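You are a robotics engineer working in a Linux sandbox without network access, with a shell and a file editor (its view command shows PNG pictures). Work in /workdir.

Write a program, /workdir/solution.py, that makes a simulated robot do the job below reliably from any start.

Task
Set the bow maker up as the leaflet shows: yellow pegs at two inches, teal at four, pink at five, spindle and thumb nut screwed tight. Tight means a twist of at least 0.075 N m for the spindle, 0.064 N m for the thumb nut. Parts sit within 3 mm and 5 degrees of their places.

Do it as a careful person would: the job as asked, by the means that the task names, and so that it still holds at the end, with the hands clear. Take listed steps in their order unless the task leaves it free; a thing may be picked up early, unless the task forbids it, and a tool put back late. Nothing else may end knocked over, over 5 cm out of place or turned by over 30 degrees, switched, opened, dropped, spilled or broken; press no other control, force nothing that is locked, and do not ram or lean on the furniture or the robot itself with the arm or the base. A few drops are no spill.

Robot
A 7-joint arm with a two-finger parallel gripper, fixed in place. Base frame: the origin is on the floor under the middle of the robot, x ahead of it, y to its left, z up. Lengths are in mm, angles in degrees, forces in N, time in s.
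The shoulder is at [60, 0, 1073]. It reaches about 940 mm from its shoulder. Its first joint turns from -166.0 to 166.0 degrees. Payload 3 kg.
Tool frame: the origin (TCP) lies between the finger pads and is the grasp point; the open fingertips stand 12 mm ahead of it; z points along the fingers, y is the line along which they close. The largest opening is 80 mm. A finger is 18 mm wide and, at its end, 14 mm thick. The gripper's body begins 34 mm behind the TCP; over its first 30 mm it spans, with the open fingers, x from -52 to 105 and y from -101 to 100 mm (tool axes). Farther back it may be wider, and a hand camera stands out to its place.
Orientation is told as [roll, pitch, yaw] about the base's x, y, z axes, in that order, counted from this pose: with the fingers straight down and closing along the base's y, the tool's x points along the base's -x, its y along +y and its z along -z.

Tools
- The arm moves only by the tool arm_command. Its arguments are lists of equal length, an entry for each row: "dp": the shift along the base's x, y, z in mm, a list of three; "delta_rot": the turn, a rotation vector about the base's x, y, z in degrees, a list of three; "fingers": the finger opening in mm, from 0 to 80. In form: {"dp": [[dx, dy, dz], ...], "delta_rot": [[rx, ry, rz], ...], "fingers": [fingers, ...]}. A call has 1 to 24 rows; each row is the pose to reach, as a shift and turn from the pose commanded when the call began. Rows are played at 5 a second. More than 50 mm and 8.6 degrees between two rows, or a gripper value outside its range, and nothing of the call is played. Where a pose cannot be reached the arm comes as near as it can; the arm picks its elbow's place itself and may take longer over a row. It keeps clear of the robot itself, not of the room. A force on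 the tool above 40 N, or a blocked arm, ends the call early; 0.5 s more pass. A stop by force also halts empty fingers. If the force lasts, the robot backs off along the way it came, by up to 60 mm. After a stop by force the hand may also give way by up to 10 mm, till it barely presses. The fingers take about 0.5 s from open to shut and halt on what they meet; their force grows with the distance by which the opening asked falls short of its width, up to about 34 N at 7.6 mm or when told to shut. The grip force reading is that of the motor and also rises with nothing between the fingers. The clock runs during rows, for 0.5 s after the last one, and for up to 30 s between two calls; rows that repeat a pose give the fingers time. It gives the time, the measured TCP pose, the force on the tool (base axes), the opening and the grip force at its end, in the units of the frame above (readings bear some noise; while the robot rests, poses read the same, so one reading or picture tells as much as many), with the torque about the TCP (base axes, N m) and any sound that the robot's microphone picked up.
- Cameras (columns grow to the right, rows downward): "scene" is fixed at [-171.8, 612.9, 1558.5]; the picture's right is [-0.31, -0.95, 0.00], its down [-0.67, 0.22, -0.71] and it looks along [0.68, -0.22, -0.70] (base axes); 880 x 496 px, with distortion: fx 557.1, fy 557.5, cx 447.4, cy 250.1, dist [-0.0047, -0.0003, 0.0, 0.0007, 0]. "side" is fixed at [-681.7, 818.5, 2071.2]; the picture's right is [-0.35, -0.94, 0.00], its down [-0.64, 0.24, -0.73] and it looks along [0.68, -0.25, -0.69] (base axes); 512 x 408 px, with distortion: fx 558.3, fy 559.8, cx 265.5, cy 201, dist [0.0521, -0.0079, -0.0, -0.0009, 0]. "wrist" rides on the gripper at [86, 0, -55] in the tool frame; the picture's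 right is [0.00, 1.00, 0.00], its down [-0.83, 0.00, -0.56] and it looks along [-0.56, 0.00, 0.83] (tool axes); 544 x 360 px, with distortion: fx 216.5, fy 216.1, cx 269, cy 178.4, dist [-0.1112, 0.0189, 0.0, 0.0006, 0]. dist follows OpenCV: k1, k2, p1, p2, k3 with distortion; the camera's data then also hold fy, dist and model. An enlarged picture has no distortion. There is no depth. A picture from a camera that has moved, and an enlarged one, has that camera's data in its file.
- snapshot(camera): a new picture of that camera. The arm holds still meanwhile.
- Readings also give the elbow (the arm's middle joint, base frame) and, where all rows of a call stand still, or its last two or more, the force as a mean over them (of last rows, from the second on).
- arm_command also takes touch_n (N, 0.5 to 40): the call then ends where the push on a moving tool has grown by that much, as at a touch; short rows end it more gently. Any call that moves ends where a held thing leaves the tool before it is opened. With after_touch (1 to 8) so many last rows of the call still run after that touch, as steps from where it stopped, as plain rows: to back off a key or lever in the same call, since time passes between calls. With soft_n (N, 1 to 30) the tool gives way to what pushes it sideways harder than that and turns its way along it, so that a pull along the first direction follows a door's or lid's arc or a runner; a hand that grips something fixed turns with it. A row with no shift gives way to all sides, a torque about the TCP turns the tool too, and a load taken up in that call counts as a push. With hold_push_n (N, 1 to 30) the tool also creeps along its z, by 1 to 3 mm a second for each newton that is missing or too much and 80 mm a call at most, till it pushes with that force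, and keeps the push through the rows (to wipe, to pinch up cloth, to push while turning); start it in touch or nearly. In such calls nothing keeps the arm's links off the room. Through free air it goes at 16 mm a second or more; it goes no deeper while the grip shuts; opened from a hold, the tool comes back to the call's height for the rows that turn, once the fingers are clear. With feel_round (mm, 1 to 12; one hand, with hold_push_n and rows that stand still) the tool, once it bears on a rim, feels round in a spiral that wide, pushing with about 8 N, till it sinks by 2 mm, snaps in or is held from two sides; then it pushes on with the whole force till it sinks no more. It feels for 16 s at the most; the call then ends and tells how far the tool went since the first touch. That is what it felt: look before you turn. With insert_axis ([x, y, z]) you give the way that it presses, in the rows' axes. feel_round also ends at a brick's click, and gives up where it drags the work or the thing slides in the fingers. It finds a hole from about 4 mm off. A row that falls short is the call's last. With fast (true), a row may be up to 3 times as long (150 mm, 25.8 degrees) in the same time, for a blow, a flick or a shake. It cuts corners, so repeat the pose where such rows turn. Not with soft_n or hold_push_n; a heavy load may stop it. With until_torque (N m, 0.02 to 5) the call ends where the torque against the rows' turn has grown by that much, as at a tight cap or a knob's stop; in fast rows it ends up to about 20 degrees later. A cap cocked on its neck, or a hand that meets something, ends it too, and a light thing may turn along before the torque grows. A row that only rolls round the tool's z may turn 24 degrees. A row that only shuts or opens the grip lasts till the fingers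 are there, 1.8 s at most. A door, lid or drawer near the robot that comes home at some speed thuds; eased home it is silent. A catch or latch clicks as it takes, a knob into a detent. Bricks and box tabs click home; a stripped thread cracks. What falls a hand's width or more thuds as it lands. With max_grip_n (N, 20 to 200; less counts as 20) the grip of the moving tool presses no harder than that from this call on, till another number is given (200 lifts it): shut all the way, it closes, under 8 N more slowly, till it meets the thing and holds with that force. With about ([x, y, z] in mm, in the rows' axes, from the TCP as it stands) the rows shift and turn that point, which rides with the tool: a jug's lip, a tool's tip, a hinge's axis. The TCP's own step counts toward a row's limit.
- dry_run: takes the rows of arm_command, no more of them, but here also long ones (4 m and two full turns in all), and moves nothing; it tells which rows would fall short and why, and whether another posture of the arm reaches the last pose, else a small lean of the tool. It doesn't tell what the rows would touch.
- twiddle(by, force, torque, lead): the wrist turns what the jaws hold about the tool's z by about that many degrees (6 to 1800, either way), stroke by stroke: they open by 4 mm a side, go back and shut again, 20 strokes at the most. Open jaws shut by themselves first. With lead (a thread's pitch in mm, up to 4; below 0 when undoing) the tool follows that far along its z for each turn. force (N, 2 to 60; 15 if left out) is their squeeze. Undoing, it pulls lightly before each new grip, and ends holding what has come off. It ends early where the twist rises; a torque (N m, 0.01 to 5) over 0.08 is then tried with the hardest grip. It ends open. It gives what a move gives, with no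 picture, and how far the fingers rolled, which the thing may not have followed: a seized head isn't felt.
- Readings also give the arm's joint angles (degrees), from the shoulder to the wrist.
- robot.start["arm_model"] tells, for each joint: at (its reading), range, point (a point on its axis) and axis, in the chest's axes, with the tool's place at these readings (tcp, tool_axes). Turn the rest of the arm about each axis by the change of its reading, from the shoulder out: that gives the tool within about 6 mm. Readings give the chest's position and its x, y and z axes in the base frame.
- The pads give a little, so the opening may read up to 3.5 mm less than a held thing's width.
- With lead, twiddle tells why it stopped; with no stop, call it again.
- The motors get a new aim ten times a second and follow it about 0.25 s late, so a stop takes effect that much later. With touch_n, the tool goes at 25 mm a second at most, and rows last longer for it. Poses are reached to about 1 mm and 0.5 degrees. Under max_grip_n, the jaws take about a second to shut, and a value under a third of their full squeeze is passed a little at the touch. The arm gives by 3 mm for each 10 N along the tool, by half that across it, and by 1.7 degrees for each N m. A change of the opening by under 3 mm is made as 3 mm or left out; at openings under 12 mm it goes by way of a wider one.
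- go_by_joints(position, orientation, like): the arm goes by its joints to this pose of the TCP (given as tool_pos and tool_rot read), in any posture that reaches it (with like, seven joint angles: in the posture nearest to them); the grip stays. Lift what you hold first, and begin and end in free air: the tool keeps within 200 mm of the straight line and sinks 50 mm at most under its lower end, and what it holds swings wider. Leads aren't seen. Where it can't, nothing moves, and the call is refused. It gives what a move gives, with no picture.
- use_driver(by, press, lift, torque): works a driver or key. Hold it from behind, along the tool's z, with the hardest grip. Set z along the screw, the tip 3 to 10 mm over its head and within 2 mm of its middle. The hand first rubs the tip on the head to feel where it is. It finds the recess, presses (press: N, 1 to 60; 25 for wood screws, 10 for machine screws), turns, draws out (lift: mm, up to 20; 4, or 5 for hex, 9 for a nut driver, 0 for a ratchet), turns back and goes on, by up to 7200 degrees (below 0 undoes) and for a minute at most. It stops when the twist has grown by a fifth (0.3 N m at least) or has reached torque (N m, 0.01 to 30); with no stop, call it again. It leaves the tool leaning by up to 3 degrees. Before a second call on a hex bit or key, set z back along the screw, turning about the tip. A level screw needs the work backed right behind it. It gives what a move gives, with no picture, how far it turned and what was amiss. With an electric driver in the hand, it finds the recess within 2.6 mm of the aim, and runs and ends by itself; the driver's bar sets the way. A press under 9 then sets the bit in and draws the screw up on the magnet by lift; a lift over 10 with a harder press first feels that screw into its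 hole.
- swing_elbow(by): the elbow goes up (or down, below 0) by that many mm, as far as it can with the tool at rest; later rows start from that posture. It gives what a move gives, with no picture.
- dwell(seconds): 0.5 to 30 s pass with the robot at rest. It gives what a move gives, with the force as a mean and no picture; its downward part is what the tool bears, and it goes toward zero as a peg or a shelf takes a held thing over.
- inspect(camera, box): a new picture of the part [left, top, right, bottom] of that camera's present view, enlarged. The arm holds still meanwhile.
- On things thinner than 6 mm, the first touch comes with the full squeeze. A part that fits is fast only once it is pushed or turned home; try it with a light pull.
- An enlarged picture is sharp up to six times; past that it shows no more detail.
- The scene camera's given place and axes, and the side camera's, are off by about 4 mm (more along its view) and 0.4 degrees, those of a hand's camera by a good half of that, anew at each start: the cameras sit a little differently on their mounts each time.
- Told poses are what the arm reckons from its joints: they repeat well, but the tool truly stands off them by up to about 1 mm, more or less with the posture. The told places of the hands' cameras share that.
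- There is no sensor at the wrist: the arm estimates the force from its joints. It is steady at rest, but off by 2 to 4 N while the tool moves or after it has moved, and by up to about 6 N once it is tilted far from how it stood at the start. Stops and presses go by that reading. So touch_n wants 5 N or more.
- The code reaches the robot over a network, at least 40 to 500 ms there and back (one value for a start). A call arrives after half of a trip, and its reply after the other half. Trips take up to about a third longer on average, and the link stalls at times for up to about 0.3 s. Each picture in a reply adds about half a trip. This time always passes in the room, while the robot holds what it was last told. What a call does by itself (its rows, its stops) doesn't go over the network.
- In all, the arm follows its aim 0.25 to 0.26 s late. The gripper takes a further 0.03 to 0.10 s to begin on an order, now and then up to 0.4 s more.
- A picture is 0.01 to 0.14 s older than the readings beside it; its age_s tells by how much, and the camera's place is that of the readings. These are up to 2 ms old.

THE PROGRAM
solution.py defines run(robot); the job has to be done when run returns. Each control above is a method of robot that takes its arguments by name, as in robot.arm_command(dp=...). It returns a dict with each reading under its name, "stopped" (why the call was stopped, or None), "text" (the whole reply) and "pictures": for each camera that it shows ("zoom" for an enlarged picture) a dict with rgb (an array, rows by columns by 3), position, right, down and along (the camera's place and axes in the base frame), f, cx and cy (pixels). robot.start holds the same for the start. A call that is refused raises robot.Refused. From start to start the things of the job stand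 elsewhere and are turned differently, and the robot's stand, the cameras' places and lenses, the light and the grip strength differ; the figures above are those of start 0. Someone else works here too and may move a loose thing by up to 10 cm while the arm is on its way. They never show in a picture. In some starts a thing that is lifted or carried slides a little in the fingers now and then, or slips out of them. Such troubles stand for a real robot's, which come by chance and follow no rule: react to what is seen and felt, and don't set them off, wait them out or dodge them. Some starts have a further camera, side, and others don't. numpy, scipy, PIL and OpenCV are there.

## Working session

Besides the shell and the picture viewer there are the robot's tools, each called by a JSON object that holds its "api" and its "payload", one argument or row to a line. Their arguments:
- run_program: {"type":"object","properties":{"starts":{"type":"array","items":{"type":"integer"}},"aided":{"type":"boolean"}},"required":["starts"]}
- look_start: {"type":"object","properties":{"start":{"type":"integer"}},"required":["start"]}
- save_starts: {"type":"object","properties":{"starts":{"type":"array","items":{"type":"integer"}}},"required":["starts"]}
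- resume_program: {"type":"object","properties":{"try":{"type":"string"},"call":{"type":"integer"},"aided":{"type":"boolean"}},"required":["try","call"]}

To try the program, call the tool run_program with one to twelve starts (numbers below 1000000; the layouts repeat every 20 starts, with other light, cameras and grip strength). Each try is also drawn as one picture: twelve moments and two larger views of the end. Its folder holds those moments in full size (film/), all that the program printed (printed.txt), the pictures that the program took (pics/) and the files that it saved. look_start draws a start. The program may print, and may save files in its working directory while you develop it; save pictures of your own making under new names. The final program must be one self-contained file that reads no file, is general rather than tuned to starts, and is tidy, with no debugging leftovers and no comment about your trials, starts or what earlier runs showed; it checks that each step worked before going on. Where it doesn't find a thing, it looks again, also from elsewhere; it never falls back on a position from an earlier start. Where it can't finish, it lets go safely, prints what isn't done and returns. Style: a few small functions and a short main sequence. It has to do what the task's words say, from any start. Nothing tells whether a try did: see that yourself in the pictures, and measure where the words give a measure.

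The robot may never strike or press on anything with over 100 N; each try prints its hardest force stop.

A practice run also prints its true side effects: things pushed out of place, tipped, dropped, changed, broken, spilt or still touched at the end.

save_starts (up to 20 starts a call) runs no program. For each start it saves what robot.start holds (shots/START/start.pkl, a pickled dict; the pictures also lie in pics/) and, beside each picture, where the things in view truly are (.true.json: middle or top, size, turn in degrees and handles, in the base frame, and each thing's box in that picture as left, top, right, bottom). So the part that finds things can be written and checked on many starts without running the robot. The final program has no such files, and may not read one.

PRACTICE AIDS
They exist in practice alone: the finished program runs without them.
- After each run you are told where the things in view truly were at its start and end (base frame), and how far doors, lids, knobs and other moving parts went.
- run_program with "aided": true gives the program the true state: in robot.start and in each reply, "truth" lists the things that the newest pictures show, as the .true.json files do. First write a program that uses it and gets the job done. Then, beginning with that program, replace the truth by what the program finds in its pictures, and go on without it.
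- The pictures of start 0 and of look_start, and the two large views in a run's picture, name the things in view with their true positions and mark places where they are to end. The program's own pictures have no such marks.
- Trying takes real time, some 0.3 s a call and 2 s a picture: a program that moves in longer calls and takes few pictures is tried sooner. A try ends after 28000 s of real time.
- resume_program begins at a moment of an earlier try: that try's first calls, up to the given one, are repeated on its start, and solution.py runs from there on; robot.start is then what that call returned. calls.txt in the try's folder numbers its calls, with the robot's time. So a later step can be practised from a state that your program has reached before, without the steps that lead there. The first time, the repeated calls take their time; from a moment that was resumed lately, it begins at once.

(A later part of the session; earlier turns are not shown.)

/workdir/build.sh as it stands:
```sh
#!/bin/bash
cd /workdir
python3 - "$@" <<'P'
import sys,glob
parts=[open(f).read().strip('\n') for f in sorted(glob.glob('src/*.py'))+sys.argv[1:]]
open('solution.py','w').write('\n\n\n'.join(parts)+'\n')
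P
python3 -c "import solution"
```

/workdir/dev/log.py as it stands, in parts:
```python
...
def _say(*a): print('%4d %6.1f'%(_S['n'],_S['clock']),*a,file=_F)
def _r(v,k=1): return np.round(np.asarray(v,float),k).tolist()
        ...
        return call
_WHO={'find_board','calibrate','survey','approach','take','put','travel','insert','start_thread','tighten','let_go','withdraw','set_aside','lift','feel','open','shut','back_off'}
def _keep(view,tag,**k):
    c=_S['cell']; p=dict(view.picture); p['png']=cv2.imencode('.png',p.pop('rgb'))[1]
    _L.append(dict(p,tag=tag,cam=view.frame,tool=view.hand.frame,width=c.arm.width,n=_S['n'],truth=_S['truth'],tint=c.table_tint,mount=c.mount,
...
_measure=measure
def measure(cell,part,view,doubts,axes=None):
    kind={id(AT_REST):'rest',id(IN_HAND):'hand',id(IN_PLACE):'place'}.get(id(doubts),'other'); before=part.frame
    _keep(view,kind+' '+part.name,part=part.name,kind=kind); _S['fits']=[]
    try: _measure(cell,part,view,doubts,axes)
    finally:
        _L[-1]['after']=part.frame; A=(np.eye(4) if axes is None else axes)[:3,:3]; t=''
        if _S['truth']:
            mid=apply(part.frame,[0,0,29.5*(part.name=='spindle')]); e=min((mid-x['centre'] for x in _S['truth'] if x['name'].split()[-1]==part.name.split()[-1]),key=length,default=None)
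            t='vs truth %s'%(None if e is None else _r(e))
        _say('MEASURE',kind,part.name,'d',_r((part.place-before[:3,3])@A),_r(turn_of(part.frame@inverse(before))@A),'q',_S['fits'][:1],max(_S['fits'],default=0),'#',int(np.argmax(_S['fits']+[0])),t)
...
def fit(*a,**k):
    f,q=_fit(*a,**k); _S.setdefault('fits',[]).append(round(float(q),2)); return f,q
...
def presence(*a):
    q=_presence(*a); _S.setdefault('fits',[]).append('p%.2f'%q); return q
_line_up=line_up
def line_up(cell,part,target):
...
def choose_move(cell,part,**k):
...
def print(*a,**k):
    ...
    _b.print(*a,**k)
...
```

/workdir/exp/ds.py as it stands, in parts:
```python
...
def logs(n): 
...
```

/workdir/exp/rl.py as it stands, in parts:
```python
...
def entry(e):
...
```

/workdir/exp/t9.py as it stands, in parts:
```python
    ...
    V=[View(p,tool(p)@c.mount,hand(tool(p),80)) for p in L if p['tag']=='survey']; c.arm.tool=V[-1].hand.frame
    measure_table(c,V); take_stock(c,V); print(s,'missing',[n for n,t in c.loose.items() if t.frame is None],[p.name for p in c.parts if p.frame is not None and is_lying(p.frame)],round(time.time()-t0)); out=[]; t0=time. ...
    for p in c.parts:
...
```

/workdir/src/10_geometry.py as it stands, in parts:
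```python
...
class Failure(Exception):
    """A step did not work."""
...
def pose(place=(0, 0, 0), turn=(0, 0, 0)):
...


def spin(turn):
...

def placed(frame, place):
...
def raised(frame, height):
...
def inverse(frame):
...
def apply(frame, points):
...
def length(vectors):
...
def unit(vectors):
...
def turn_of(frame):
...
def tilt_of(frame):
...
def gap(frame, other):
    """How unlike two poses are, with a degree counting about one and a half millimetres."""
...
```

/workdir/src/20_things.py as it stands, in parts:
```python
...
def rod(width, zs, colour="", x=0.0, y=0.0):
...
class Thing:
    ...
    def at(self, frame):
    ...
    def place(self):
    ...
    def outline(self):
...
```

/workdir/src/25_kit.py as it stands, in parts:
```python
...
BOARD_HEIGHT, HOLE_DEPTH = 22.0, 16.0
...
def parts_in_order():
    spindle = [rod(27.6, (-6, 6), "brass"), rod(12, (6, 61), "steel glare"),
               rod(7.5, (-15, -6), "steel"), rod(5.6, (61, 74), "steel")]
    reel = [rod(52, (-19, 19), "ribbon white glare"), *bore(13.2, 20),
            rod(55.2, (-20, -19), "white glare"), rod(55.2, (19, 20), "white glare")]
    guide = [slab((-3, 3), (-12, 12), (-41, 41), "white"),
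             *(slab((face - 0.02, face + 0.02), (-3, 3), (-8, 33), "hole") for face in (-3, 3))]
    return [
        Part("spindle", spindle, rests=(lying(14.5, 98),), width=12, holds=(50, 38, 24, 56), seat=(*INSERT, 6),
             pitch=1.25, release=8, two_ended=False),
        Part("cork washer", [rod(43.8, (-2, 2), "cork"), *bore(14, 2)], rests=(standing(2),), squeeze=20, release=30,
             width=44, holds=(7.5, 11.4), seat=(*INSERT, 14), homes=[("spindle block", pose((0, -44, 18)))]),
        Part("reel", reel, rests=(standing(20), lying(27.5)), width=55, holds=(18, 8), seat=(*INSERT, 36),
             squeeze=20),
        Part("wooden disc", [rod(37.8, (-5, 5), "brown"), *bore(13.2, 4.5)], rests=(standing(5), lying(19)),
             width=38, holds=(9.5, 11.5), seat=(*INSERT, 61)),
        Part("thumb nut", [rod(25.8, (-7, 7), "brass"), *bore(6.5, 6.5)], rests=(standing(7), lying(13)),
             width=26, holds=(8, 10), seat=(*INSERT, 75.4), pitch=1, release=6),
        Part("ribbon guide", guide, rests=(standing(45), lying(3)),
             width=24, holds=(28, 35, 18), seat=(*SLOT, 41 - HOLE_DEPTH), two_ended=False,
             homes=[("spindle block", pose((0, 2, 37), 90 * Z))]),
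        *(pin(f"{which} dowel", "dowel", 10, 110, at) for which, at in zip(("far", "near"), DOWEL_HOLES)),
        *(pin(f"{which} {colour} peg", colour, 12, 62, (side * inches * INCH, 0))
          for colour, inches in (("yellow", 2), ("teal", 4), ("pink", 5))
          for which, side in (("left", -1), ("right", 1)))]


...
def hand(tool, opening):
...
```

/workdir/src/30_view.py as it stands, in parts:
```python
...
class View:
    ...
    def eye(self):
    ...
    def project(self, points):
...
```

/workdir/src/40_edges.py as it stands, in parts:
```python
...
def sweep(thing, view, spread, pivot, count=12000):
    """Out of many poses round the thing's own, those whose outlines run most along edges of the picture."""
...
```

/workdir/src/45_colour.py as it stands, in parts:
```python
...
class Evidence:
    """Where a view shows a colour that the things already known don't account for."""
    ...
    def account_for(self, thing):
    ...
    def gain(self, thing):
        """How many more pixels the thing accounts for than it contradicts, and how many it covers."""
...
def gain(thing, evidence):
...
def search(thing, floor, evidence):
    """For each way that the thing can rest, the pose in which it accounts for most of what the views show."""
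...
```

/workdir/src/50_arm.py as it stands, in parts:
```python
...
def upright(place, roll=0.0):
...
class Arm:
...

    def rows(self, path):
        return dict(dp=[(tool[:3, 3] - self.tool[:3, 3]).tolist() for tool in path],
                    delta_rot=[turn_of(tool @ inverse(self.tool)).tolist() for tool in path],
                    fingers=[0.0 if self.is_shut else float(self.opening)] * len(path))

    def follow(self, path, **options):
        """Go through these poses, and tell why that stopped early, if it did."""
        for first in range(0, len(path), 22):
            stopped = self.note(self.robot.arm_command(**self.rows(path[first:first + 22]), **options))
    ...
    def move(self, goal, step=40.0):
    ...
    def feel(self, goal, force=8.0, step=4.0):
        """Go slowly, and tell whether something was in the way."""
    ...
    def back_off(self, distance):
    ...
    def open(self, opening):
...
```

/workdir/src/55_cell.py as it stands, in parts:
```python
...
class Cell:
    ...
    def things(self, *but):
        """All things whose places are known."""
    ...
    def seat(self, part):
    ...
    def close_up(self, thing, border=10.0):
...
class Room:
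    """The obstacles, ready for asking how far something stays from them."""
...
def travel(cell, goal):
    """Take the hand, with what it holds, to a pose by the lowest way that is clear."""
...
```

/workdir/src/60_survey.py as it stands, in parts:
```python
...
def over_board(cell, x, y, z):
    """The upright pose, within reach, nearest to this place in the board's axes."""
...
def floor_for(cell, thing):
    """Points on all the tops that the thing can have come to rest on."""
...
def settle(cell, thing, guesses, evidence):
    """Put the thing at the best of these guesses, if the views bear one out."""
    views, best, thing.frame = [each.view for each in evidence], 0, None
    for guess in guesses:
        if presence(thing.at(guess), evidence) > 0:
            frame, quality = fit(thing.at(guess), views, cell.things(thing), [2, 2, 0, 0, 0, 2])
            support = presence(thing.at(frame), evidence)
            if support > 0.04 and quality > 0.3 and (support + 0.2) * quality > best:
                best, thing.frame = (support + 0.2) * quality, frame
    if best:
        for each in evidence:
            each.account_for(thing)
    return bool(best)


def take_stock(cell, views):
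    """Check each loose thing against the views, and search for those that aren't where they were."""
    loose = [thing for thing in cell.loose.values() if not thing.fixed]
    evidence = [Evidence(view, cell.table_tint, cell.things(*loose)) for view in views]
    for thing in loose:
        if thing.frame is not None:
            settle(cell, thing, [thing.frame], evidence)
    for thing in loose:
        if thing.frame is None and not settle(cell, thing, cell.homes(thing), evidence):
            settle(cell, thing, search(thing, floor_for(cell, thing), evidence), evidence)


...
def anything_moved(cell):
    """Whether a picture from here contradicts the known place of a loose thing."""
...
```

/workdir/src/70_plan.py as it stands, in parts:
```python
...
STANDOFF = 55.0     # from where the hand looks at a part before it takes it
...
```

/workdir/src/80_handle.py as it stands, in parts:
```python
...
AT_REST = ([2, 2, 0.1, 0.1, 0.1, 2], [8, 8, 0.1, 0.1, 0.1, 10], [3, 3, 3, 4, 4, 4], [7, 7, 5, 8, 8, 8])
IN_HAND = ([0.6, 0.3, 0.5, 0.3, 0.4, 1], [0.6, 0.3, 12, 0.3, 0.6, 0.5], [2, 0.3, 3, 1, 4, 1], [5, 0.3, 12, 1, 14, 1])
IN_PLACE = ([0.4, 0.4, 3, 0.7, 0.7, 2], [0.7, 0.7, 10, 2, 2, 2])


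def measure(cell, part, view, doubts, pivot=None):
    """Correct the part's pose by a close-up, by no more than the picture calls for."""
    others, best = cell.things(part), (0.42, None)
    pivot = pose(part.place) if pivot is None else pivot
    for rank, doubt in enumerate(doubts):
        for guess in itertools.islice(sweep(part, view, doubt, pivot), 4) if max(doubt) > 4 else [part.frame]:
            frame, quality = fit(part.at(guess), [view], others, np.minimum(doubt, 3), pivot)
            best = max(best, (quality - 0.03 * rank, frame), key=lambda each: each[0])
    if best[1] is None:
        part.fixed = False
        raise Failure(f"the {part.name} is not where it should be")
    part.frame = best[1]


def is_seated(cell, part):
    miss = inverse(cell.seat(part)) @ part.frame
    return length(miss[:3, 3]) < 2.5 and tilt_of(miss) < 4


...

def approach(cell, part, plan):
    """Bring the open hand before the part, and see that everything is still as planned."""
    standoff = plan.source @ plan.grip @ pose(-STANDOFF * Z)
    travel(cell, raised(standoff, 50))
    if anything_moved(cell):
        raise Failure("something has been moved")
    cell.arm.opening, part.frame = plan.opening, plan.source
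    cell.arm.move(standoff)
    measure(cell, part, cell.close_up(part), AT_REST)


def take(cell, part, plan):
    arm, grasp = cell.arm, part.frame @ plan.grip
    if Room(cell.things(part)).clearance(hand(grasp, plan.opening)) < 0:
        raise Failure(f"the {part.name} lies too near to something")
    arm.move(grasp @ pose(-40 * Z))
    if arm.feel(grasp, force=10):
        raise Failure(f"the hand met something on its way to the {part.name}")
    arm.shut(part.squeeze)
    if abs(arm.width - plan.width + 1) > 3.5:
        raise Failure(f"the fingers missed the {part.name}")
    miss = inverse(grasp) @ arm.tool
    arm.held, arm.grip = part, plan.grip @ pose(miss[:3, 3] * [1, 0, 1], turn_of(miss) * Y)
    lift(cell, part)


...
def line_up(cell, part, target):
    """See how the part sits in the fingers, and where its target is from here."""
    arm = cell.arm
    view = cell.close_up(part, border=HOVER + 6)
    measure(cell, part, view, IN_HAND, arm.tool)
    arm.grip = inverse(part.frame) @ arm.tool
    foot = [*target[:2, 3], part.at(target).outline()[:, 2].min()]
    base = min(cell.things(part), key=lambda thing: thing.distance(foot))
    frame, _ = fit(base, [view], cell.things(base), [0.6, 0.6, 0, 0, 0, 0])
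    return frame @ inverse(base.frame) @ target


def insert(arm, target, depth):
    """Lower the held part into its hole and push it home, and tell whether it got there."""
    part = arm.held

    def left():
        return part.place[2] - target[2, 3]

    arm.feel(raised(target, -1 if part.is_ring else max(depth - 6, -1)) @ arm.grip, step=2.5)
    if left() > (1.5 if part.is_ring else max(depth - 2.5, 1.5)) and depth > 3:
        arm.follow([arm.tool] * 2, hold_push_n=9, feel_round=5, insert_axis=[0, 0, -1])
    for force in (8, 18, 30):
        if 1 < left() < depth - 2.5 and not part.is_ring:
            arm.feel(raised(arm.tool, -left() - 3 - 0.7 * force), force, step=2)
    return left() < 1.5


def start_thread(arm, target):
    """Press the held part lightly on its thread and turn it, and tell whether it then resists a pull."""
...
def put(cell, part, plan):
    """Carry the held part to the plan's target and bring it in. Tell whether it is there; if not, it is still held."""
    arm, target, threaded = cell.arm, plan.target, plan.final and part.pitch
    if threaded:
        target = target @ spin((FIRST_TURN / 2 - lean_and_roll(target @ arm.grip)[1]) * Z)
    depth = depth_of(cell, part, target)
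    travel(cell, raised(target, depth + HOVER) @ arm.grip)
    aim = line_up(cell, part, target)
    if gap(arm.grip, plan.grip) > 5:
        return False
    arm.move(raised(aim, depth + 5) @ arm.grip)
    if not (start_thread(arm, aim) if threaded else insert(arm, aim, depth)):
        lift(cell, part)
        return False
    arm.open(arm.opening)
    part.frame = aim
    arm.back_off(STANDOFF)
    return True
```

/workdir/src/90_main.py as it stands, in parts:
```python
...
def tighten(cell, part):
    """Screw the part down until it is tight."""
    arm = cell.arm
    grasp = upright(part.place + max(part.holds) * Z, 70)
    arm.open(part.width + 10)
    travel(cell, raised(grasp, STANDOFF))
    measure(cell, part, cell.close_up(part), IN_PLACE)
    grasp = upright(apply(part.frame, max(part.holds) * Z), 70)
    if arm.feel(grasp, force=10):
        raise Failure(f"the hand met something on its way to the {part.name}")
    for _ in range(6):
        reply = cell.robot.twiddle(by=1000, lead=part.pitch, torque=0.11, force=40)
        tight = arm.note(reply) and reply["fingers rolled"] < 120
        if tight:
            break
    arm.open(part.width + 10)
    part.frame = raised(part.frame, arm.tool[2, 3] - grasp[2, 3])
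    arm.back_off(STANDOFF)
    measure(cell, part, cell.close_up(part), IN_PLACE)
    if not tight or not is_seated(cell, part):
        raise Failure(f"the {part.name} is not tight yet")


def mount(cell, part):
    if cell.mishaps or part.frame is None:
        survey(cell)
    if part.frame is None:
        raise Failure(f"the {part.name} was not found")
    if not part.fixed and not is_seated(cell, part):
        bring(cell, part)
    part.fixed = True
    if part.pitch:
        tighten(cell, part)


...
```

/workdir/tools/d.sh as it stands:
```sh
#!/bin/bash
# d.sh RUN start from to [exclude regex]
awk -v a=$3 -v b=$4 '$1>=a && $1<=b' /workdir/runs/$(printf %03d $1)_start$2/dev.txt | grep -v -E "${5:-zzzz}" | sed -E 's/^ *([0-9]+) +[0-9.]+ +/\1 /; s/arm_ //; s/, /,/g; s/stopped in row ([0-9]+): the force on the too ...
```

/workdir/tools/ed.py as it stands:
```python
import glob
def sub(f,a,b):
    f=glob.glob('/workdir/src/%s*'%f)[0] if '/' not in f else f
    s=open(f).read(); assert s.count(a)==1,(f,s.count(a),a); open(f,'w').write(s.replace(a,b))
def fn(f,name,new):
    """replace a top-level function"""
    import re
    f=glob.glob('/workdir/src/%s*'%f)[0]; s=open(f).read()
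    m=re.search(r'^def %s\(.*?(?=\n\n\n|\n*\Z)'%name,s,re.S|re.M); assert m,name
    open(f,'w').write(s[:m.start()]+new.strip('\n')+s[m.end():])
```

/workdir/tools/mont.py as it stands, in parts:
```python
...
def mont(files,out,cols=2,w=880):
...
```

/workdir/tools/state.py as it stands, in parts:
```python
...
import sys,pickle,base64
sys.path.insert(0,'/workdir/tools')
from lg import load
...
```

```bash
cd /workdir; W=220 tools/d.sh 18 0 68 138 | awk '{k=$0; sub(/^[0-9]+ /,"",k); if (k!=p) print; p=k}' | grep -v survey | head -50; echo; W=200 tools/d.sh 18 1 350 400 'survey|travel'
```

```text
68 take/lift/feel 4 [521.6,186.4,773.3] [0.0,40.0,169.2] err [0.0,0.0,0.2] F [0.2,-1.7,-2.7] w 11.4 j7 -75.6   
70 put/travel 4 [521.8,186.3,858.1] [0.1,40.0,169.2] err [0.2,-0.1,-0.2] F [-0.2,-1.7,-2.3] w 11.4 j7 -79.6   
71 put/travel 22 [603.1,313.7,858.4] [-0.7,-58.1,90.6] err [-0.2,0.5,0.1] F [2.2,2.2,0.5] w 11.0 j7 -71.8   
72 put/travel 2 [603.5,313.4,841.2] [0.5,-57.9,89.7] err [0.2,0.2,0.1] F [3.0,1.9,0.9] w 11.0 j7 -72.6   
73 MEASURE hand spindle d [0.2,-0.0,0.3] [0.0,0.1,-0.1] q [0.79] 0.81 # 5 vs truth [0.4,1.6,0.6]
73 AIM [0.72,0.75,0.0] 0.6
74 put 2 [603.9,312.7,832.1] [0.2,-58.3,90.0] err [-0.1,-1.0,-0.2] F [2.7,2.1,0.3] w 11.0 j7 -73.7   
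75 put/insert/feel 5 [603.9,313.7,821.4] [0.1,-58.4,90.0] err [-0.1,-0.0,0.1] F [4.0,1.8,1.1] w 11.0 j7 -74.4   
76 put/insert/feel 6 [603.9,314.7,818.8] [0.1,-58.4,90.0] err [0.0,1.0,9.1] F [2.6,1.8,2.3] w 11.0 j7 -74.6  STOP touch@4 
77 put/open 1 [603.9,314.7,818.8] [0.1,-58.4,90.0] err [0.0,0.0,0.0] F [2.7,1.7,2.2] w 22.0 j7 -74.6   
78 put/back_off 4 [603.9,267.3,847.7] [0.1,-58.4,90.0] err [-0.1,-0.6,0.1] F [3.7,2.7,0.8] w 22.0 j7 -75.5   
79 MEASURE rest spindle d [-0.4,3.1,0.0] [-0.0,-0.0,-0.0] q [0.84] 0.86 # 7 vs truth [-0.4,4.0,0.8]
80 PLAN spindle final cost 0.0 grip [0.0,0.0,50.0] 0/-46 > 0/-42 0.2s
82 approach/travel 17 [604.0,328.4,923.4] [-0.3,0.4,30.1] err [0.4,0.3,0.1] F [1.1,-0.6,-1.1] w 22.0 j7 16.1   
84 approach 3 [603.2,328.0,872.4] [0.0,0.0,30.1] err [-0.4,-0.1,-0.9] F [0.6,-1.4,-0.1] w 22.0 j7 17.9   
85 MEASURE rest spindle d [-0.2,-3.4,-0.0] [0.0,-0.0,-0.0] q [0.78] 0.8 # 2 vs truth [-0.5,0.6,0.8]
86 take 2 [603.5,324.5,859.2] [0.1,-0.1,30.1] err [0.1,-0.1,0.9] F [0.8,-2.2,-0.3] w 22.0 j7 18.1   
87 take/feel 11 [603.3,324.3,817.4] [0.1,-0.1,30.1] err [-0.2,-0.3,-0.9] F [1.9,-1.6,-0.6] w 22.0 j7 20.3   
88 take/shut 2 [603.3,324.3,817.4] [0.1,0.0,30.1] err [0.0,0.0,0.0] F [1.9,-1.2,-0.2] w 12.2 j7 20.3   
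89 take/lift/feel 5 [603.3,324.2,841.3] [0.1,-0.1,30.1] err [0.0,-0.1,0.9] F [-0.1,0.1,-1.3] w 12.2 j7 19.2   
90 dry_run short row 5,6 (row 5: joint 7 at its end (1 is at the shoulder); short by 10.0 mm and 44.0 degrees; another posture of the ar
93 dry_run short row 5,6 (row 5: joint 2,7 at its end (1 is at the shoulder); short by 11.0 mm and 44.0 degrees; another posture of the
95 dry_run short row 6,7,8 (row 6: joint 2,7 at its end (1 is at the shoulder); short by 1.0 mm and 26.0 degrees; another posture of t
96 dry_run short row 5,6 (row 5: joint 2,7 at its end (1 is at the shoulder); short by 10.0 mm and 44.0 degrees; another posture of the
97 dry_run short row 6,7,8 (row 6: joint 2,7 at its end (1 is at the shoulder); short by 0.0 mm and 26.0 degrees; another posture of t
98 dry_run short row 5,6 (row 5: joint 7 at its end (1 is at the shoulder); short by 10.0 mm and 44.0 degrees; another posture of the ar
99 dry_run short row 6,7,8 (row 6: joint 2,7 at its end (1 is at the shoulder); short by 1.0 mm and 25.0 degrees; another posture of t
100 dry_run short row 5,6 (row 5: joint 7 at its end (1 is at the shoulder); short by 10.0 mm and 45.0 degrees; another posture of the ar
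101 dry_run short row 6,7,8 (row 6: joint 2,7 at its end (1 is at the shoulder); short by 1.0 mm and 24.0 degrees; another posture of t
102 dry_run short row 5,6 (row 5: joint 7 at its end (1 is at the shoulder); short by 10.0 mm and 45.0 degrees; another posture of the ar
103 dry_run short row 6,7,8 (row 6: joint 2,7 at its end (1 is at the shoulder); short by 0.0 mm and 24.0 degrees; another posture of t
103 PRINT there is no clear way for the hand
104 PLAN spindle stopover cost 0.0 grip [-0.3,0.0,49.1] 0/-45 > 0/-44 0.4s
106 set_aside/put/travel 2 [603.5,324.9,859.9] [0.1,-0.1,30.1] err [0.2,0.7,-0.5] F [1.6,-1.0,-1.2] w 12.2 j7 18.4   
107 set_aside/put/travel 5 [495.2,430.9,860.5] [-0.2,0.1,45.1] err [0.1,-0.7,0.1] F [0.5,-0.8,-3.0] w 12.2 j7 20.2   
108 set_aside/put/travel 2 [495.2,431.5,840.7] [0.1,-0.1,45.1] err [0.1,-0.1,0.3] F [0.7,-1.0,-1.9] w 12.2 j7 21.1   
109 MEASURE hand spindle d [-0.3,-0.1,-0.2] [0.1,-0.1,-0.0] q [0.78] 0.79 # 7 vs truth [-0.4,-0.1,0.3]
109 AIM [0.27,0.3,0.0] 0.91
110 set_aside/put 2 [495.2,431.6,830.8] [0.1,-0.1,45.1] err [-0.1,-0.1,-0.4] F [0.7,-0.9,-0.2] w 12.2 j7 21.6   
111 set_aside/put/insert/feel 5 [495.5,432.4,820.4] [-0.1,0.4,45.0] err [0.2,0.7,0.2] F [0.3,-0.6,-1.9] w 12.2 j7 22.0   
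112 set_aside/put/insert/feel 6 [495.7,432.3,817.4] [-0.1,0.4,45.0] err [0.2,-0.1,8.8] F [0.2,-1.0,-0.6] w 12.2 j7 22.1  STOP touch@5 
113 set_aside/put/open 1 [495.7,432.3,817.4] [-0.1,0.4,45.0] err [0.0,0.0,0.0] F [0.5,-0.6,-1.1] w 22.0 j7 22.1   
114 set_aside/put/back_off 4 [495.5,432.8,872.2] [-0.1,0.4,45.1] err [-0.4,0.2,-0.2] F [0.2,-0.6,-0.6] w 22.0 j7 19.2   
115 let_go/open 1 [495.5,432.7,872.3] [-0.1,0.4,45.0] err [0.0,-0.1,0.1] F [0.3,-0.5,-0.3] w 22.0 j7 19.2   
116 let_go/back_off 4 [495.5,433.0,927.6] [-0.1,0.4,45.0] err [-0.2,-0.0,0.3] F [-0.1,-0.9,-0.5] w 22.0 j7 16.0   
118 withdraw/travel 8 [376.3,244.3,1072.8] [0.5,-0.1,37.9] err [-0.2,-0.2,-0.2] F [1.5,0.7,-1.6] w 22.0 j7 -18.9   
131 STOCK {'spindle': [882.0,391.0,755.0]}
136 PRINT there is no room to move the spindle
137 let_go/open 1 [683.1,103.2,1001.8] [0.0,0.0,45.2] err [-0.3,0.3,0.0] F [1.7,-1.2,-1.2] w 79.4 j7 -23.0   
138 let_go/back_off 4 [683.3,102.5,1057.5] [0.0,0.0,45.2] err [0.2,-0.7,0.7] F [0.2,-0.3,-0.4] w 79.4 j7 -25.3   

351 MEASURE hand near dowel d [-0.4,-0.2,-0.4] [0.1,-1.1,0.3] q [0.8] 0.84 # 5 vs truth [-0.1,-0.9,1.1]
351 AIM [0.44,0.37,0.0] 0.9
352 put 2 [543.1,440.9,863.9] [0.1,1.4,45.5] err [0.5,-0.3,-0.7] F [0.8,0.9,1.1] w 9.9 j7 2.1   
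353 put/insert/feel 5 [542.6,441.0,855.4] [0.2,1.1,45.5] err [-0.0,-0.2,1.8] F [0.5,1.8,4.9] w 9.9 j7 2.2   
354 put/insert/feel 11 [542.9,441.1,855.4] [0.2,1.3,45.5] err [0.3,0.1,20.4] F [-0.2,0.7,3.2] w 9.9 j7 2.2  STOP touch@4 
355 put/insert/feel 14 [543.5,442.2,851.6] [0.2,1.0,45.5] err [0.6,1.1,23.6] F [0.3,1.4,0.9] w 9.9 j7 2.3  STOP touch@8 
356 put/insert/feel 17 [545.0,443.0,843.7] [0.1,0.6,45.5] err [1.5,0.8,24.1] F [-1.7,0.9,6.5] w 9.9 j7 2.5  STOP touch@15 
357 put/open 1 [544.9,443.0,843.5] [0.1,0.7,45.5] err [-0.1,0.0,-0.2] F [-1.2,1.0,3.1] w 20.0 j7 2.5   
358 put/back_off 4 [546.2,443.2,898.5] [0.1,0.6,45.5] err [0.8,-0.2,0.0] F [1.4,-0.2,1.6] w 20.0 j7 1.7   
359 MEASURE place near dowel d [0.3,-0.1,4.7] [-0.2,0.4,0.0] q [0.86] 0.86 # 0 vs truth [-1.7,-1.7,5.0]
360 PLAN near dowel final cost 0.0 grip [0.0,0.0,42.0] 0/-42 > 0/-42 0.7s
364 approach 3 [542.8,440.9,902.9] [0.1,0.6,45.1] err [-0.2,0.3,-0.1] F [-0.4,0.6,-0.5] w 20.0 j7 2.1   
365 MEASURE rest near dowel d [-0.5,0.1,-0.0] [-0.0,-0.0,0.0] q [0.87] 0.88 # 5 vs truth [-2.2,-1.6,5.0]
366 take 2 [542.0,440.2,888.2] [0.3,0.1,45.1] err [-0.3,-0.5,0.2] F [1.0,0.4,2.1] w 20.0 j7 2.2   
367 take/feel 11 [542.1,441.0,847.9] [0.1,0.6,45.1] err [0.0,0.5,-0.1] F [0.2,0.8,2.6] w 20.0 j7 3.0   
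368 take/shut 2 [542.1,440.9,848.0] [0.1,0.6,45.1] err [0.0,-0.1,0.1] F [0.2,0.6,2.6] w 9.9 j7 3.0   
369 take/lift/feel 6 [543.1,441.2,874.2] [0.1,0.5,45.1] err [1.0,0.3,1.2] F [-0.8,1.0,4.1] w 8.4 j7 2.6   
372 MEASURE hand near dowel d [-0.6,0.1,21.6] [-0.1,0.2,0.1] q [0.68] 0.91 # 7 vs truth [-0.5,-1.2,0.6]
372 AIM [0.07,-0.01,0.0] 0.91
373 PLAN near dowel final cost 0.0 grip [-0.4,0.0,63.6] 0/-42 > 0/-42 0.1s
376 PRINT the near dowel slipped out of the fingers
377 let_go/open 1 [541.8,440.0,912.1] [0.0,0.2,44.8] err [0.1,0.0,-0.2] F [0.3,0.6,1.0] w 20.0 j7 2.4   
378 let_go/back_off 4 [541.4,440.2,968.2] [0.0,0.1,44.8] err [-0.5,0.1,1.1] F [1.7,-0.4,1.6] w 20.0 j7 1.6   
393 STOCK {'near dowel': [542.0,439.0,799.0]}
394 PLAN left yellow peg final cost 1.5 grip [0.0,0.0,24.0] 0/-40 > 0/43 1.8s
398 approach 3 [698.9,315.9,855.0] [-0.4,-0.1,30.2] err [0.2,0.1,0.7] F [0.2,0.4,2.1] w 22.0 j7 0.3   
399 MEASURE rest left yellow peg d [-0.1,0.8,0.0] [-0.0,-0.0,-0.0] q [0.94] 0.95 # 1 vs truth [-0.4,-0.4,0.3]
400 take 2 [698.7,316.1,839.0] [0.0,0.2,30.2] err [0.1,-0.5,-0.3] F [-0.5,-0.8,0.7] w 22.0 j7 0.1   
```

```bash
cd /workdir && grep -E "insert|MEASURE place|PLAN|PRINT|lift" runs/018_start1/dev.txt | awk '$1>=200' | sed -E 's/^ *([0-9]+) +[0-9.]+ +/\1 /; s/arm_ //; s/, /,/g; s/stopped in row ([0-9]+): the force on the tool changed by as much as was asked;[a-z ]*/touch@\1 /; s/ \[[0-9.]+,[0-9.]+,([0-9.]+)\] \[[^]]*\]/ z\1/; s/ j7 [-0-9.]+ +/ /' | cut -c1-150
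cat > exp/u3.py <<'E'
from rl import *
for s,L in logs(sys.argv[1]):
    n=int(sys.argv[2]); E=[e for e in L if e['tag']=='survey' and e['n']==n]; c,_=entry(E[0]); V=[entry(e)[1] for e in E]
    loose=[t for t in c.loose.values() if not t.fixed]; ev=[Evidence(v,c.table_tint,c.things(*loose)) for v in V]
    for t in loose:
        if t.frame is None: continue
        f,q=fit(t,V,c.things(t),[2,2,0,0,0,2]); print(t.name,'p %.2f q %.2f'%(presence(t,ev),q),[e.gain(t).round().tolist() for e in ev] if t.name==sys.argv[3] else '')
        for e in ev: e.account_for(t)
E
python3 exp/u3.py 18:0 131 spindle
```

```text
202 MEASURE place cork washer d z1.2 q [0.8] 0.81 # 1 vs truth [-0.1,-0.7,1.5]
203 PLAN reel final cost 3.1 grip [0.0,0.0,18.0] 0/-40 > 0/-45 1.9s
212 take/lift/feel 3 z792.1 err [-0.8,-0.5,-0.2] F [-0.4,-1.1,0.5] w 53.4 
223 put/insert/feel 22 z831.4 err [0.6,-0.3,-0.7] F [-1.4,-1.7,0.8] w 53.4 
224 put/insert/feel 7 z816.6 err [-0.4,0.1,1.6] F [-0.7,-0.1,2.9] w 53.4 
227 MEASURE place reel d [0.1,-0.2,1.2] [0.4,-0.4,-0.0] q [0.87] 0.88 # 1 vs truth [-0.4,-1.2,1.5]
228 PLAN wooden disc final cost 4.9 grip [0.0,0.0,11.5] 0/-49 > 0/-90 1.2s
237 take/lift/feel 3 z770.9 err [-0.2,0.0,0.0] F [1.4,0.5,0.7] w 36.5 
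245 put/insert/feel 13 z835.2 err [0.4,-0.5,1.2] F [0.7,0.2,3.9] w 36.5 
248 MEASURE place wooden disc d [1.9,0.1,-1.6] [0.3,-0.4,1.1] q [0.84] 0.88 # 4 vs truth [1.5,0.1,-1.3]
249 PLAN thumb nut final cost 0.0 grip [0.0,0.0,8.0] 0/-43 > 0/-45 0.6s
258 take/lift/feel 3 z770.2 err [-0.1,0.2,0.0] F [-1.2,1.4,-0.4] w 24.6 
282 MEASURE place thumb nut d [-0.8,-0.5,-0.6] [0.8,-1.0,2.2] q [0.82] 0.87 # 1 vs truth [-0.5,-0.9,0.1]
289 MEASURE place thumb nut d z3.2 q [0.88] 0.9 # 1 vs truth [-0.2,-0.9,1.7]
290 PLAN ribbon guide final cost 1.2 grip [0.0,0.0,28.0] 0/70 > 0/33 0.5s
299 take/lift/feel 6 z838.6 err [0.1,-1.0,-0.4] F [0.9,-0.1,1.9] w 24.1 
306 put/insert/feel 5 z824.5 err [-0.5,-0.3,-0.2] F [-0.1,-1.0,2.0] w 24.1 
307 put/insert/feel 10 z815.1 err [0.1,0.5,9.0] F [0.0,0.4,2.5] w 24.1 STOP touch@9 
310 MEASURE place ribbon guide d z1.3 q [0.96] 0.96 # 0 vs truth [0.1,-1.2,1.6]
311 PLAN far dowel final cost 0.6 grip [0.0,0.0,42.0] 0/-41 > 0/-42 0.5s
320 take/lift/feel 6 z866.7 err [-0.1,-0.4,-0.3] F [0.9,-0.6,1.1] w 9.9 
331 put/insert/feel 5 z854.1 err [0.5,0.4,0.7] F [0.1,0.6,2.1] w 9.9 
332 put/insert/feel 10 z854.1 err [0.1,0.1,19.3] F [0.1,0.1,1.7] w 9.9 STOP touch@4 
333 put/insert/feel 14 z842.9 err [0.8,0.4,15.1] F [-0.9,1.2,1.9] w 9.9 STOP touch@14 
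336 MEASURE place far dowel d [0.2,-0.1,1.6] [-0.1,0.2,0.0] q [0.92] 0.92 # 0 vs truth [-1.0,-0.9,1.9]
337 PLAN near dowel final cost 0.0 grip [0.0,0.0,42.0] 0/-43 > 0/-42 0.4s
346 take/lift/feel 6 z867.3 err [0.1,0.1,-0.7] F [-0.5,-1.0,0.4] w 9.9 
353 put/insert/feel 5 z855.4 err [-0.0,-0.2,1.8] F [0.5,1.8,4.9] w 9.9 
354 put/insert/feel 11 z855.4 err [0.3,0.1,20.4] F [-0.2,0.7,3.2] w 9.9 STOP touch@4 
355 put/insert/feel 14 z851.6 err [0.6,1.1,23.6] F [0.3,1.4,0.9] w 9.9 STOP touch@8 
356 put/insert/feel 17 z843.7 err [1.5,0.8,24.1] F [-1.7,0.9,6.5] w 9.9 STOP touch@15 
359 MEASURE place near dowel d [0.3,-0.1,4.7] [-0.2,0.4,0.0] q [0.86] 0.86 # 0 vs truth [-1.7,-1.7,5.0]
360 PLAN near dowel final cost 0.0 grip [0.0,0.0,42.0] 0/-42 > 0/-42 0.7s
369 take/lift/feel 6 z874.2 err [1.0,0.3,1.2] F [-0.8,1.0,4.1] w 8.4 
373 PLAN near dowel final cost 0.0 grip [-0.4,0.0,63.6] 0/-42 > 0/-42 0.1s
376 PRINT the near dowel slipped out of the fingers
394 PLAN left yellow peg final cost 1.5 grip [0.0,0.0,24.0] 0/-40 > 0/43 1.8s
403 take/lift/feel 6 z826.0 err [-0.5,-0.2,0.5] F [-1.1,-0.7,1.6] w 11.3 
415 put/insert/feel 5 z811.0 err [-0.3,-0.1,-0.9] F [0.6,1.1,1.6] w 11.3 
416 put/insert/feel 9 z801.6 err [0.4,0.3,8.3] F [1.1,-1.5,3.0] w 11.0 STOP touch@8 
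419 MEASURE place left yellow peg d z0.2 q [0.89] 0.89 # 0 vs truth [-0.1,0.1,0.5]
422 PLAN right yellow peg final cost 1.4 grip [0.0,0.0,24.0] 0/-48 > 0/-128 1.9s
432 take/lift/feel 6 z826.2 err [-0.2,0.0,0.2] F [-0.3,0.3,0.9] w 11.0 
440 put/insert/feel 5 z812.3 err [0.4,-0.2,-0.4] F [0.9,1.2,1.8] w 11.3 
441 put/insert/feel 10 z801.9 err [-0.1,0.3,7.8] F [0.2,2.2,2.6] w 11.0 STOP touch@9 
444 MEASURE place right yellow peg d [-0.0,-0.0,-0.5] [-0.2,0.1,-0.0] q [0.89] 0.89 # 0 vs truth [-0.7,-0.1,-0.2]
445 PLAN left teal peg final cost 0.5 grip [0.0,0.0,18.0] 0/-38 > 0/8 0.9s
454 take/lift/feel 6 z819.5 err [-0.3,0.1,0.3] F [0.4,0.0,0.3] w 11.9 
461 put/insert/feel 5 z806.0 err [-0.5,1.0,0.2] F [0.8,3.1,3.5] w 11.9 
462 put/insert/feel 10 z795.3 err [0.0,-0.1,8.1] F [0.0,0.9,2.3] w 11.9 STOP touch@10 
465 MEASURE place left teal peg d [0.1,-0.0,-0.4] [-0.0,0.1,0.0] q [0.97] 0.97 # 0 vs truth [-0.4,-0.4,-0.1]
466 PLAN right teal peg final cost 0.4 grip [0.0,0.0,18.0] 0/-38 > 0/-78 0.5s
477 take/lift/feel 6 z819.5 err [0.6,-0.5,-0.1] F [0.9,0.3,0.9] w 11.9 
484 put/insert/feel 5 z806.0 err [1.1,0.2,0.2] F [3.2,0.0,3.7] w 11.9 
485 put/insert/feel 10 z795.8 err [-0.3,0.1,8.6] F [0.5,1.0,4.8] w 11.9 STOP touch@9 
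488 MEASURE place right teal peg d [0.0,0.4,-0.1] [-0.1,0.0,-0.0] q [0.96] 0.96 # 0 vs truth [-0.8,-0.7,0.2]
489 PLAN left pink peg final cost 1.4 grip [0.0,0.0,24.0] 0/-35 > 0/36 1.8s
498 take/lift/feel 6 z825.6 err [-0.2,-0.1,-0.1] F [0.7,0.6,1.8] w 11.0 
510 put/insert/feel 5 z815.7 err [0.7,-0.0,4.0] F [-0.7,0.9,3.3] w 11.0 STOP touch@5 
511 put/insert 2 z801.7 err [0.2,-0.7,-14.0] F [0.0,-0.4,2.0] w 11.0 STOP stopped in row 2: it sank and bears again,or is held from two sides; the com
514 MEASURE place left pink peg d [0.1,0.0,-0.8] [-0.0,0.1,0.0] q [0.92] 0.93 # 2 vs truth [-0.3,-0.4,-0.5]
515 PLAN right pink peg final cost 0.6 grip [0.0,0.0,18.0] 0/-81 > 0/-106 0.5s
525 take/lift/feel 6 z819.2 err [-0.2,0.0,-0.6] F [-0.5,-1.5,-0.1] w 11.9 
532 put/insert/feel 5 z806.9 err [0.7,-0.4,0.5] F [1.8,-0.9,2.6] w 11.9 
533 put/insert/feel 10 z795.6 err [-0.3,0.1,7.8] F [2.3,-0.1,4.2] w 11.9 STOP touch@9 
536 MEASURE place right pink peg d [0.1,0.3,-0.8] [-0.3,0.1,0.0] q [0.93] 0.93 # 0 vs truth [-0.7,-0.7,-0.5]
538 PRINT The bow maker is set up.
leaflet p 0.59 q 0.70 
peg block p 0.20 q 0.78 
spindle block p 0.23 q 0.69 
ribbon guide p 0.35 q 0.53 
far dowel p 0.26 q 0.79 
near dowel p 0.27 q 0.76 
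left yellow peg p 0.45 q 0.76 
right yellow peg p 0.44 q 0.72 
left teal peg p 0.45 q 0.75 
right teal peg p 0.37 q 0.71 
left pink peg p 0.46 q 0.85 
right pink peg p 0.37 q 0.81 
cork washer p 0.34 q 0.50 
reel p 0.48 q 0.64 
spindle p -0.05 q 0.62 [[-33.0, 502.0], [-10.0, 433.0], [-23.0, 460.0], [-32.0, 496.0]]
wooden disc p 0.30 q 0.83 
thumb nut p 0.23 q 0.76 
```

```bash
cd /workdir && cat > exp/u4.py <<'E'
from rl import *
ims=[]
for a in sys.argv[2:]:
  r,n,name=a.split('/')
  for s,L in logs(r):
    E=[e for e in L if e['tag']=='survey' and e['n']==int(n)]
    for e in E:
        c,v=entry(e); P=[x['centre'] for q in L if q['n']>=int(n) for x in q['truth'] or [] if x['name'].split()[-1]==name][0]
        u=v.project(P).astype(int); im=np.pad(v.rgb[...,::-1].astype(np.uint8),((600,600),(600,600),(0,0)))[u[1]+550:u[1]+650,u[0]+550:u[0]+650]
        if im.size==30000: ims.append(cv2.resize(im,(250,250),interpolation=cv2.INTER_CUBIC))
mont(ims,sys.argv[1],4,250)
E
grep STOCK runs/018_start{4,11}/dev.txt | cut -c1-150 | head; python3 exp/u4.py v/a.png 18:0/131/spindle
```

```text
runs/018_start4/dev.txt:  33   34.1 STOCK {}
runs/018_start4/dev.txt: 141  194.1 STOCK {'spindle': None}
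runs/018_start4/dev.txt: 153  208.6 STOCK {'spindle': None}
runs/018_start4/dev.txt: 165  229.4 STOCK {'spindle': None}
runs/018_start4/dev.txt: 181  260.6 STOCK {'spindle': None}
runs/018_start4/dev.txt: 193  275.2 STOCK {'spindle': [484.0, 652.0, 754.0]}
runs/018_start4/dev.txt: 215  307.9 STOCK {}
runs/018_start4/dev.txt: 237  334.6 STOCK {}
runs/018_start4/dev.txt: 259  361.6 STOCK {'spindle': [517.0, 743.0, 754.0]}
runs/018_start4/dev.txt: 281  387.3 STOCK {'spindle': None}
```

View /workdir/v/a.png

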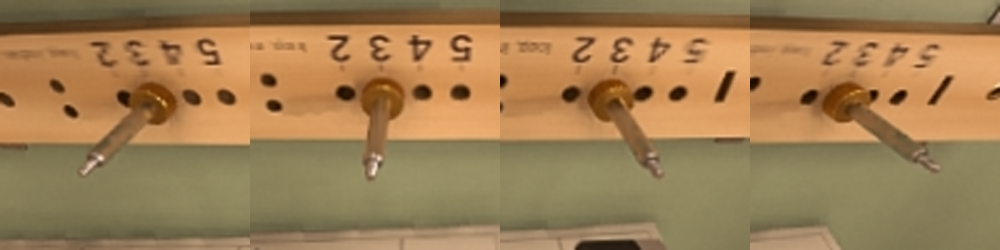

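```bash
cd /workdir && python3 - <<'P'
import sys; sys.path.insert(0,'/workdir/tools')
from ed import *
sub('25','rod(12, (6, 61), "steel glare")','rod(12, (6, 61), "steel glare brown")')
sub('50','''    def rows(self, path):
        return dict(dp=[(tool[:3, 3] - self.tool[:3, 3]).tolist() for tool in path],
                    delta_rot=[turn_of(tool @ inverse(self.tool)).tolist() for tool in path],
''','''    def rows(self, path):
        turns = [0 * Z]
        for tool in path:
            turn = turn_of(tool @ inverse(self.tool))
            turns.append(min(turn, turn - 360 * unit(turn), key=lambda each: length(each - turns[-1])))
        return dict(dp=[(tool[:3, 3] - self.tool[:3, 3]).tolist() for tool in path],
                    delta_rot=[turn.tolist() for turn in turns[1:]],
''')
sub('80','IN_PLACE = ([0.4, 0.4, 3, 0.7, 0.7, 2], [0.7, 0.7, 10, 2, 2, 2])','IN_PLACE = ([1, 1, 2, 1.5, 1.5, 2], [2, 2, 9, 2, 2, 3])')
sub('80','def measure(cell, part, view, doubts','def measure(cell, part, views, doubts')
sub('80','"""Correct the part\'s pose by a close-up, by no more than the picture calls for."""','"""Correct the part\'s pose by close-ups, by no more than they call for."""')
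sub('80','sweep(part, view, doubt, pivot)','sweep(part, views[0], doubt, pivot)')
sub('80','fit(part.at(guess), [view], others','fit(part.at(guess), views, others')
sub('80','measure(cell, part, view, IN_HAND','measure(cell, part, [view], IN_HAND')
fn('80','is_seated','''
def is_seated(cell, part, aside=2.2, above=2.0, tilt=4.0):
    miss = inverse(cell.seat(part)) @ part.frame
    return length(miss[:2, 3]) < aside and abs(miss[2, 3]) < above and tilt_of(miss) < tilt


def top_of(part):
    return apply(part.frame, part.at(np.eye(4)).outline()[:, 2].max() * Z)


def check_seat(cell, part):
    """Look at the part from two sides, and tell whether it is in its seat."""
    height, views = max(95, top_of(part)[2] - cell.board.place[2] + 42), []
    for side in (-45, 45):
        travel(cell, over_board(cell, *part.seat[:2], height) @ spin(side * Z))
        views.append(cell.close_up(part, border=16))
    measure(cell, part, views, IN_PLACE)
    board, _ = fit(cell.board, views, cell.things(cell.board), [0.6, 0.6, 0.4, 0, 0, 0])
    part.frame = cell.board.frame @ inverse(board) @ part.frame
    return is_seated(cell, part)


def press_home(cell, part):
    """Push a part that sticks in its hole down with the tips of the shut fingers."""
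    arm, room = cell.arm, Room(cell.things(part))
    touch = max((upright(top_of(part) + 12 * Z, roll) for roll in (-45, -15, -75, 15, -105, 45)),
                key=lambda tool: room.clearance(hand(raised(tool, -HOLE_DEPTH), 0)))
    travel(cell, raised(touch, 25))
    arm.open(0)
    arm.feel(raised(touch, -HOLE_DEPTH - 25), force=36, step=2)
    arm.move(raised(touch, 30))
    arm.open(part.width + 10)
''')
fn('80','approach','''
def approach(cell, part, plan):
    """Bring the open hand before the part, and tell whether the plan holds good from close by."""
    standoff = plan.source @ plan.grip @ pose(-STANDOFF * Z)
    travel(cell, raised(standoff, 50))
    if anything_moved(cell):
        raise Failure("something has been moved")
    cell.arm.opening, part.frame = plan.opening, plan.source
    cell.arm.move(standoff)
    measure(cell, part, [cell.close_up(part)], AT_REST)
    clearance = Room(cell.things(part)).clearance(hand(part.frame @ plan.grip, plan.opening))
    return clearance > 0 and gap(part.frame, plan.source) < 20
''')
sub('80','''    if Room(cell.things(part)).clearance(hand(grasp, plan.opening)) < 0:
        raise Failure(f"the {part.name} lies too near to something")
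''','')
fn('80','insert','''
def insert(arm, target, depth):
    """Lower the held part to the target, feeling for the way if need be, and tell whether it went in."""
    part, floor = arm.held, target[2, 3]
    entered = 1.5 if part.is_ring else max(depth - 3, 1.5)
    arm.feel(raised(target, entered - 3) @ arm.grip, step=2.5)
    if part.place[2] > floor + entered and depth > 3:
        arm.follow([arm.tool] * 2, hold_push_n=9, feel_round=5, insert_axis=[0, 0, -1])
        target = placed(target, [*part.place[:2], floor])
    if part.place[2] > floor + entered + 1 and depth > 3:
        return False
    for force in (8, 18):
        if part.place[2] > floor + 1 and entered > 1.5:
            arm.feel(raised(target, -3 - 0.7 * force) @ arm.grip, force, step=2)
    arm.follow([raised(target, part.place[2] - floor) @ arm.grip])
    return True
''')
sub('80','''    arm.back_off(STANDOFF)
    return True''','''    arm.back_off(STANDOFF)
    if not plan.final:
        measure(cell, part, [cell.close_up(part, border=20)], AT_REST)
    return True''')
fn('90','bring','''
def is_home(cell, part):
    """Whether the part is in its seat, once pressed down if it sticks on its way there."""
    if cell.arm.held or not is_seated(cell, part, aside=6, above=HOLE_DEPTH, tilt=15):
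        return False
    for _ in range(3):
        if check_seat(cell, part):
            return True
        if part.is_ring or part.pitch or not is_seated(cell, part, aside=5, above=HOLE_DEPTH - 2, tilt=8):
            break
        press_home(cell, part)
    return False


def bring(cell, part):
    """Bring the part to its seat or onto its thread, by way of other places if it has to be taken anew."""
    for _ in range(9):
        if is_home(cell, part):
            return
        plan = choose_move(cell, part)
        if not cell.arm.held and approach(cell, part, plan):
            take(cell, part, plan)
        if cell.arm.held and put(cell, part, plan) and plan.final and part.pitch:
            return
    raise Failure(f"the {part.name} did not come to its seat")
''')
sub('90','''    measure(cell, part, cell.close_up(part), IN_PLACE)
    grasp =''','''    measure(cell, part, [cell.close_up(part)], AT_REST)
    grasp =''')
sub('90','''    measure(cell, part, cell.close_up(part), IN_PLACE)
    if not tight or not is_seated(cell, part):''','''    if not check_seat(cell, part) or not tight:''')
sub('90','''    if not part.fixed and not is_seated(cell, part):
        bring(cell, part)
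    part.fixed = True
    if part.pitch:
        tighten(cell, part)
''','''    if not part.fixed:
        bring(cell, part)
    part.fixed = True
    if part.pitch:
        tighten(cell, part)
    part.frame = cell.seat(part)
''')
sub('60','''    for guess in guesses:
        if presence(thing.at(guess), evidence) > 0:''','''    for guess in guesses:
        if presence(thing.at(guess), evidence) > -0.1:''')
sub('60','''            settle(cell, thing, search(thing, floor_for(cell, thing), evidence), evidence)''','''            room = Room(cell.things(cell.table, cell.walls))
            found = search(thing, floor_for(cell, thing), evidence)
            settle(cell, thing, (frame for frame in found if room.clearance(thing.at(frame)) > -9), evidence)''')
L='/workdir/dev/log.py'
sub(L,"def measure(cell,part,view,doubts,axes=None):","def measure(cell,part,views,doubts,axes=None):")
sub(L,"    _keep(view,kind+' '+part.name,part=part.name,kind=kind); _S['fits']=[]","    [_keep(view,kind+' '+part.name,part=part.name,kind=kind,after=before) for view in views]; _S['fits']=[]")
sub(L,"_measure(cell,part,view,doubts,axes)","_measure(cell,part,views,doubts,axes)")
sub(L,"'let_go',","'let_go','check_seat','press_home',")
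sub(L,"_line_up=line_up","""_check_seat=check_seat
def check_seat(cell,part):
    ok=_check_seat(cell,part); m=inverse(cell.seat(part))@part.frame; _say('SEAT',part.name,ok,_r(m[:3,3]),_r(tilt_of(m))); return ok
_line_up=line_up""")
P
./build.sh dev/log.py; python3 exp/u3.py 18:0 131 spindle | grep '^spindle p'; python3 exp/u3.py 18:4 141 spindle | grep '^spindle p'; sed -i 's/is_lying(p.frame)\],round(time.time()-t0)); out=\[\]; t0=time.time()/is_lying(p.frame)],round(time.time()-t0)); out=[]; t0=time.time()\n    if len(sys.argv)<3: W=world(s); print([ (n,round(d)) for n,t in c.loose.items() if t.frame is not None for d in [min(length(w.place-t.place) for w in W)] if d>2.5]); continue/' exp/t9.py; ls runs | grep 012; (timeout 550 python3 exp/t9.py 12:2,3,4,6,7,8 > /tmp/a.txt 2>&1 & timeout 550 python3 exp/t9.py 12:10,12,14,15,16,18 > /tmp/b.txt 2>&1; wait; cat /tmp/a.txt /tmp/b.txt | paste - -)
```

```text
spindle p -0.00 q 0.62 [[-9.0, 502.0], [14.0, 433.0], [5.0, 460.0], [-11.0, 496.0]]
spindle p 0.01 q 0.55 [[11.0, 506.0], [26.0, 434.0], [1.0, 461.0], [-15.0, 504.0]]
012_start1
012_start10
012_start12
012_start14
012_start15
012_start16
012_start18
012_start2
012_start3
012_start5
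012_start6
012_start8
2 missing [] ['spindle'] 18	[('peg block', 8), ('spindle block', 8), ('far dowel', 3), ('near dowel', 3)]
3 missing [] ['spindle'] 14	[('peg block', 8), ('spindle block', 8)]
Traceback (most recent call last):	  File "/workdir/exp/t9.py", line 8, in <module>
  File "/workdir/exp/ds.py", line 11, in logs	    for d in dirs(n): yield int(d.split('start')[1]),pickle.load(open(d+'/log.pkl','rb'))
                                                                 ~~~~^^^^^^^^^^^^^^^^^^^	FileNotFoundError: [Errno 2] No such file or directory: '/workdir/runs/012_start4/log.pkl'
10 missing [] ['spindle'] 16	[('peg block', 8), ('spindle block', 8)]
12 missing [] ['spindle'] 16	[('peg block', 8), ('spindle block', 8)]
14 missing [] ['spindle'] 15	[('peg block', 8), ('spindle block', 8)]
15 missing [] ['spindle'] 15	[('peg block', 8), ('spindle block', 8)]
16 missing [] ['spindle'] 17	[('leaflet', 3), ('peg block', 8), ('spindle block', 8)]
18 missing [] ['spindle'] 18	[('peg block', 8), ('spindle block', 8), ('far dowel', 3), ('near dowel', 3)]
```

```bash
cd /workdir && python3 - <<'P'
import sys; sys.path.insert(0,'/workdir/tools')
from ed import *
sub('60','if support > 0.04 and quality > 0.3 and (support + 0.2) * quality > best:','if quality > max(0.3, 0.5 - 1.5 * support) and (support + 0.2) * quality > best:')
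P
./build.sh dev/log.py
```

```text
(no output)
```

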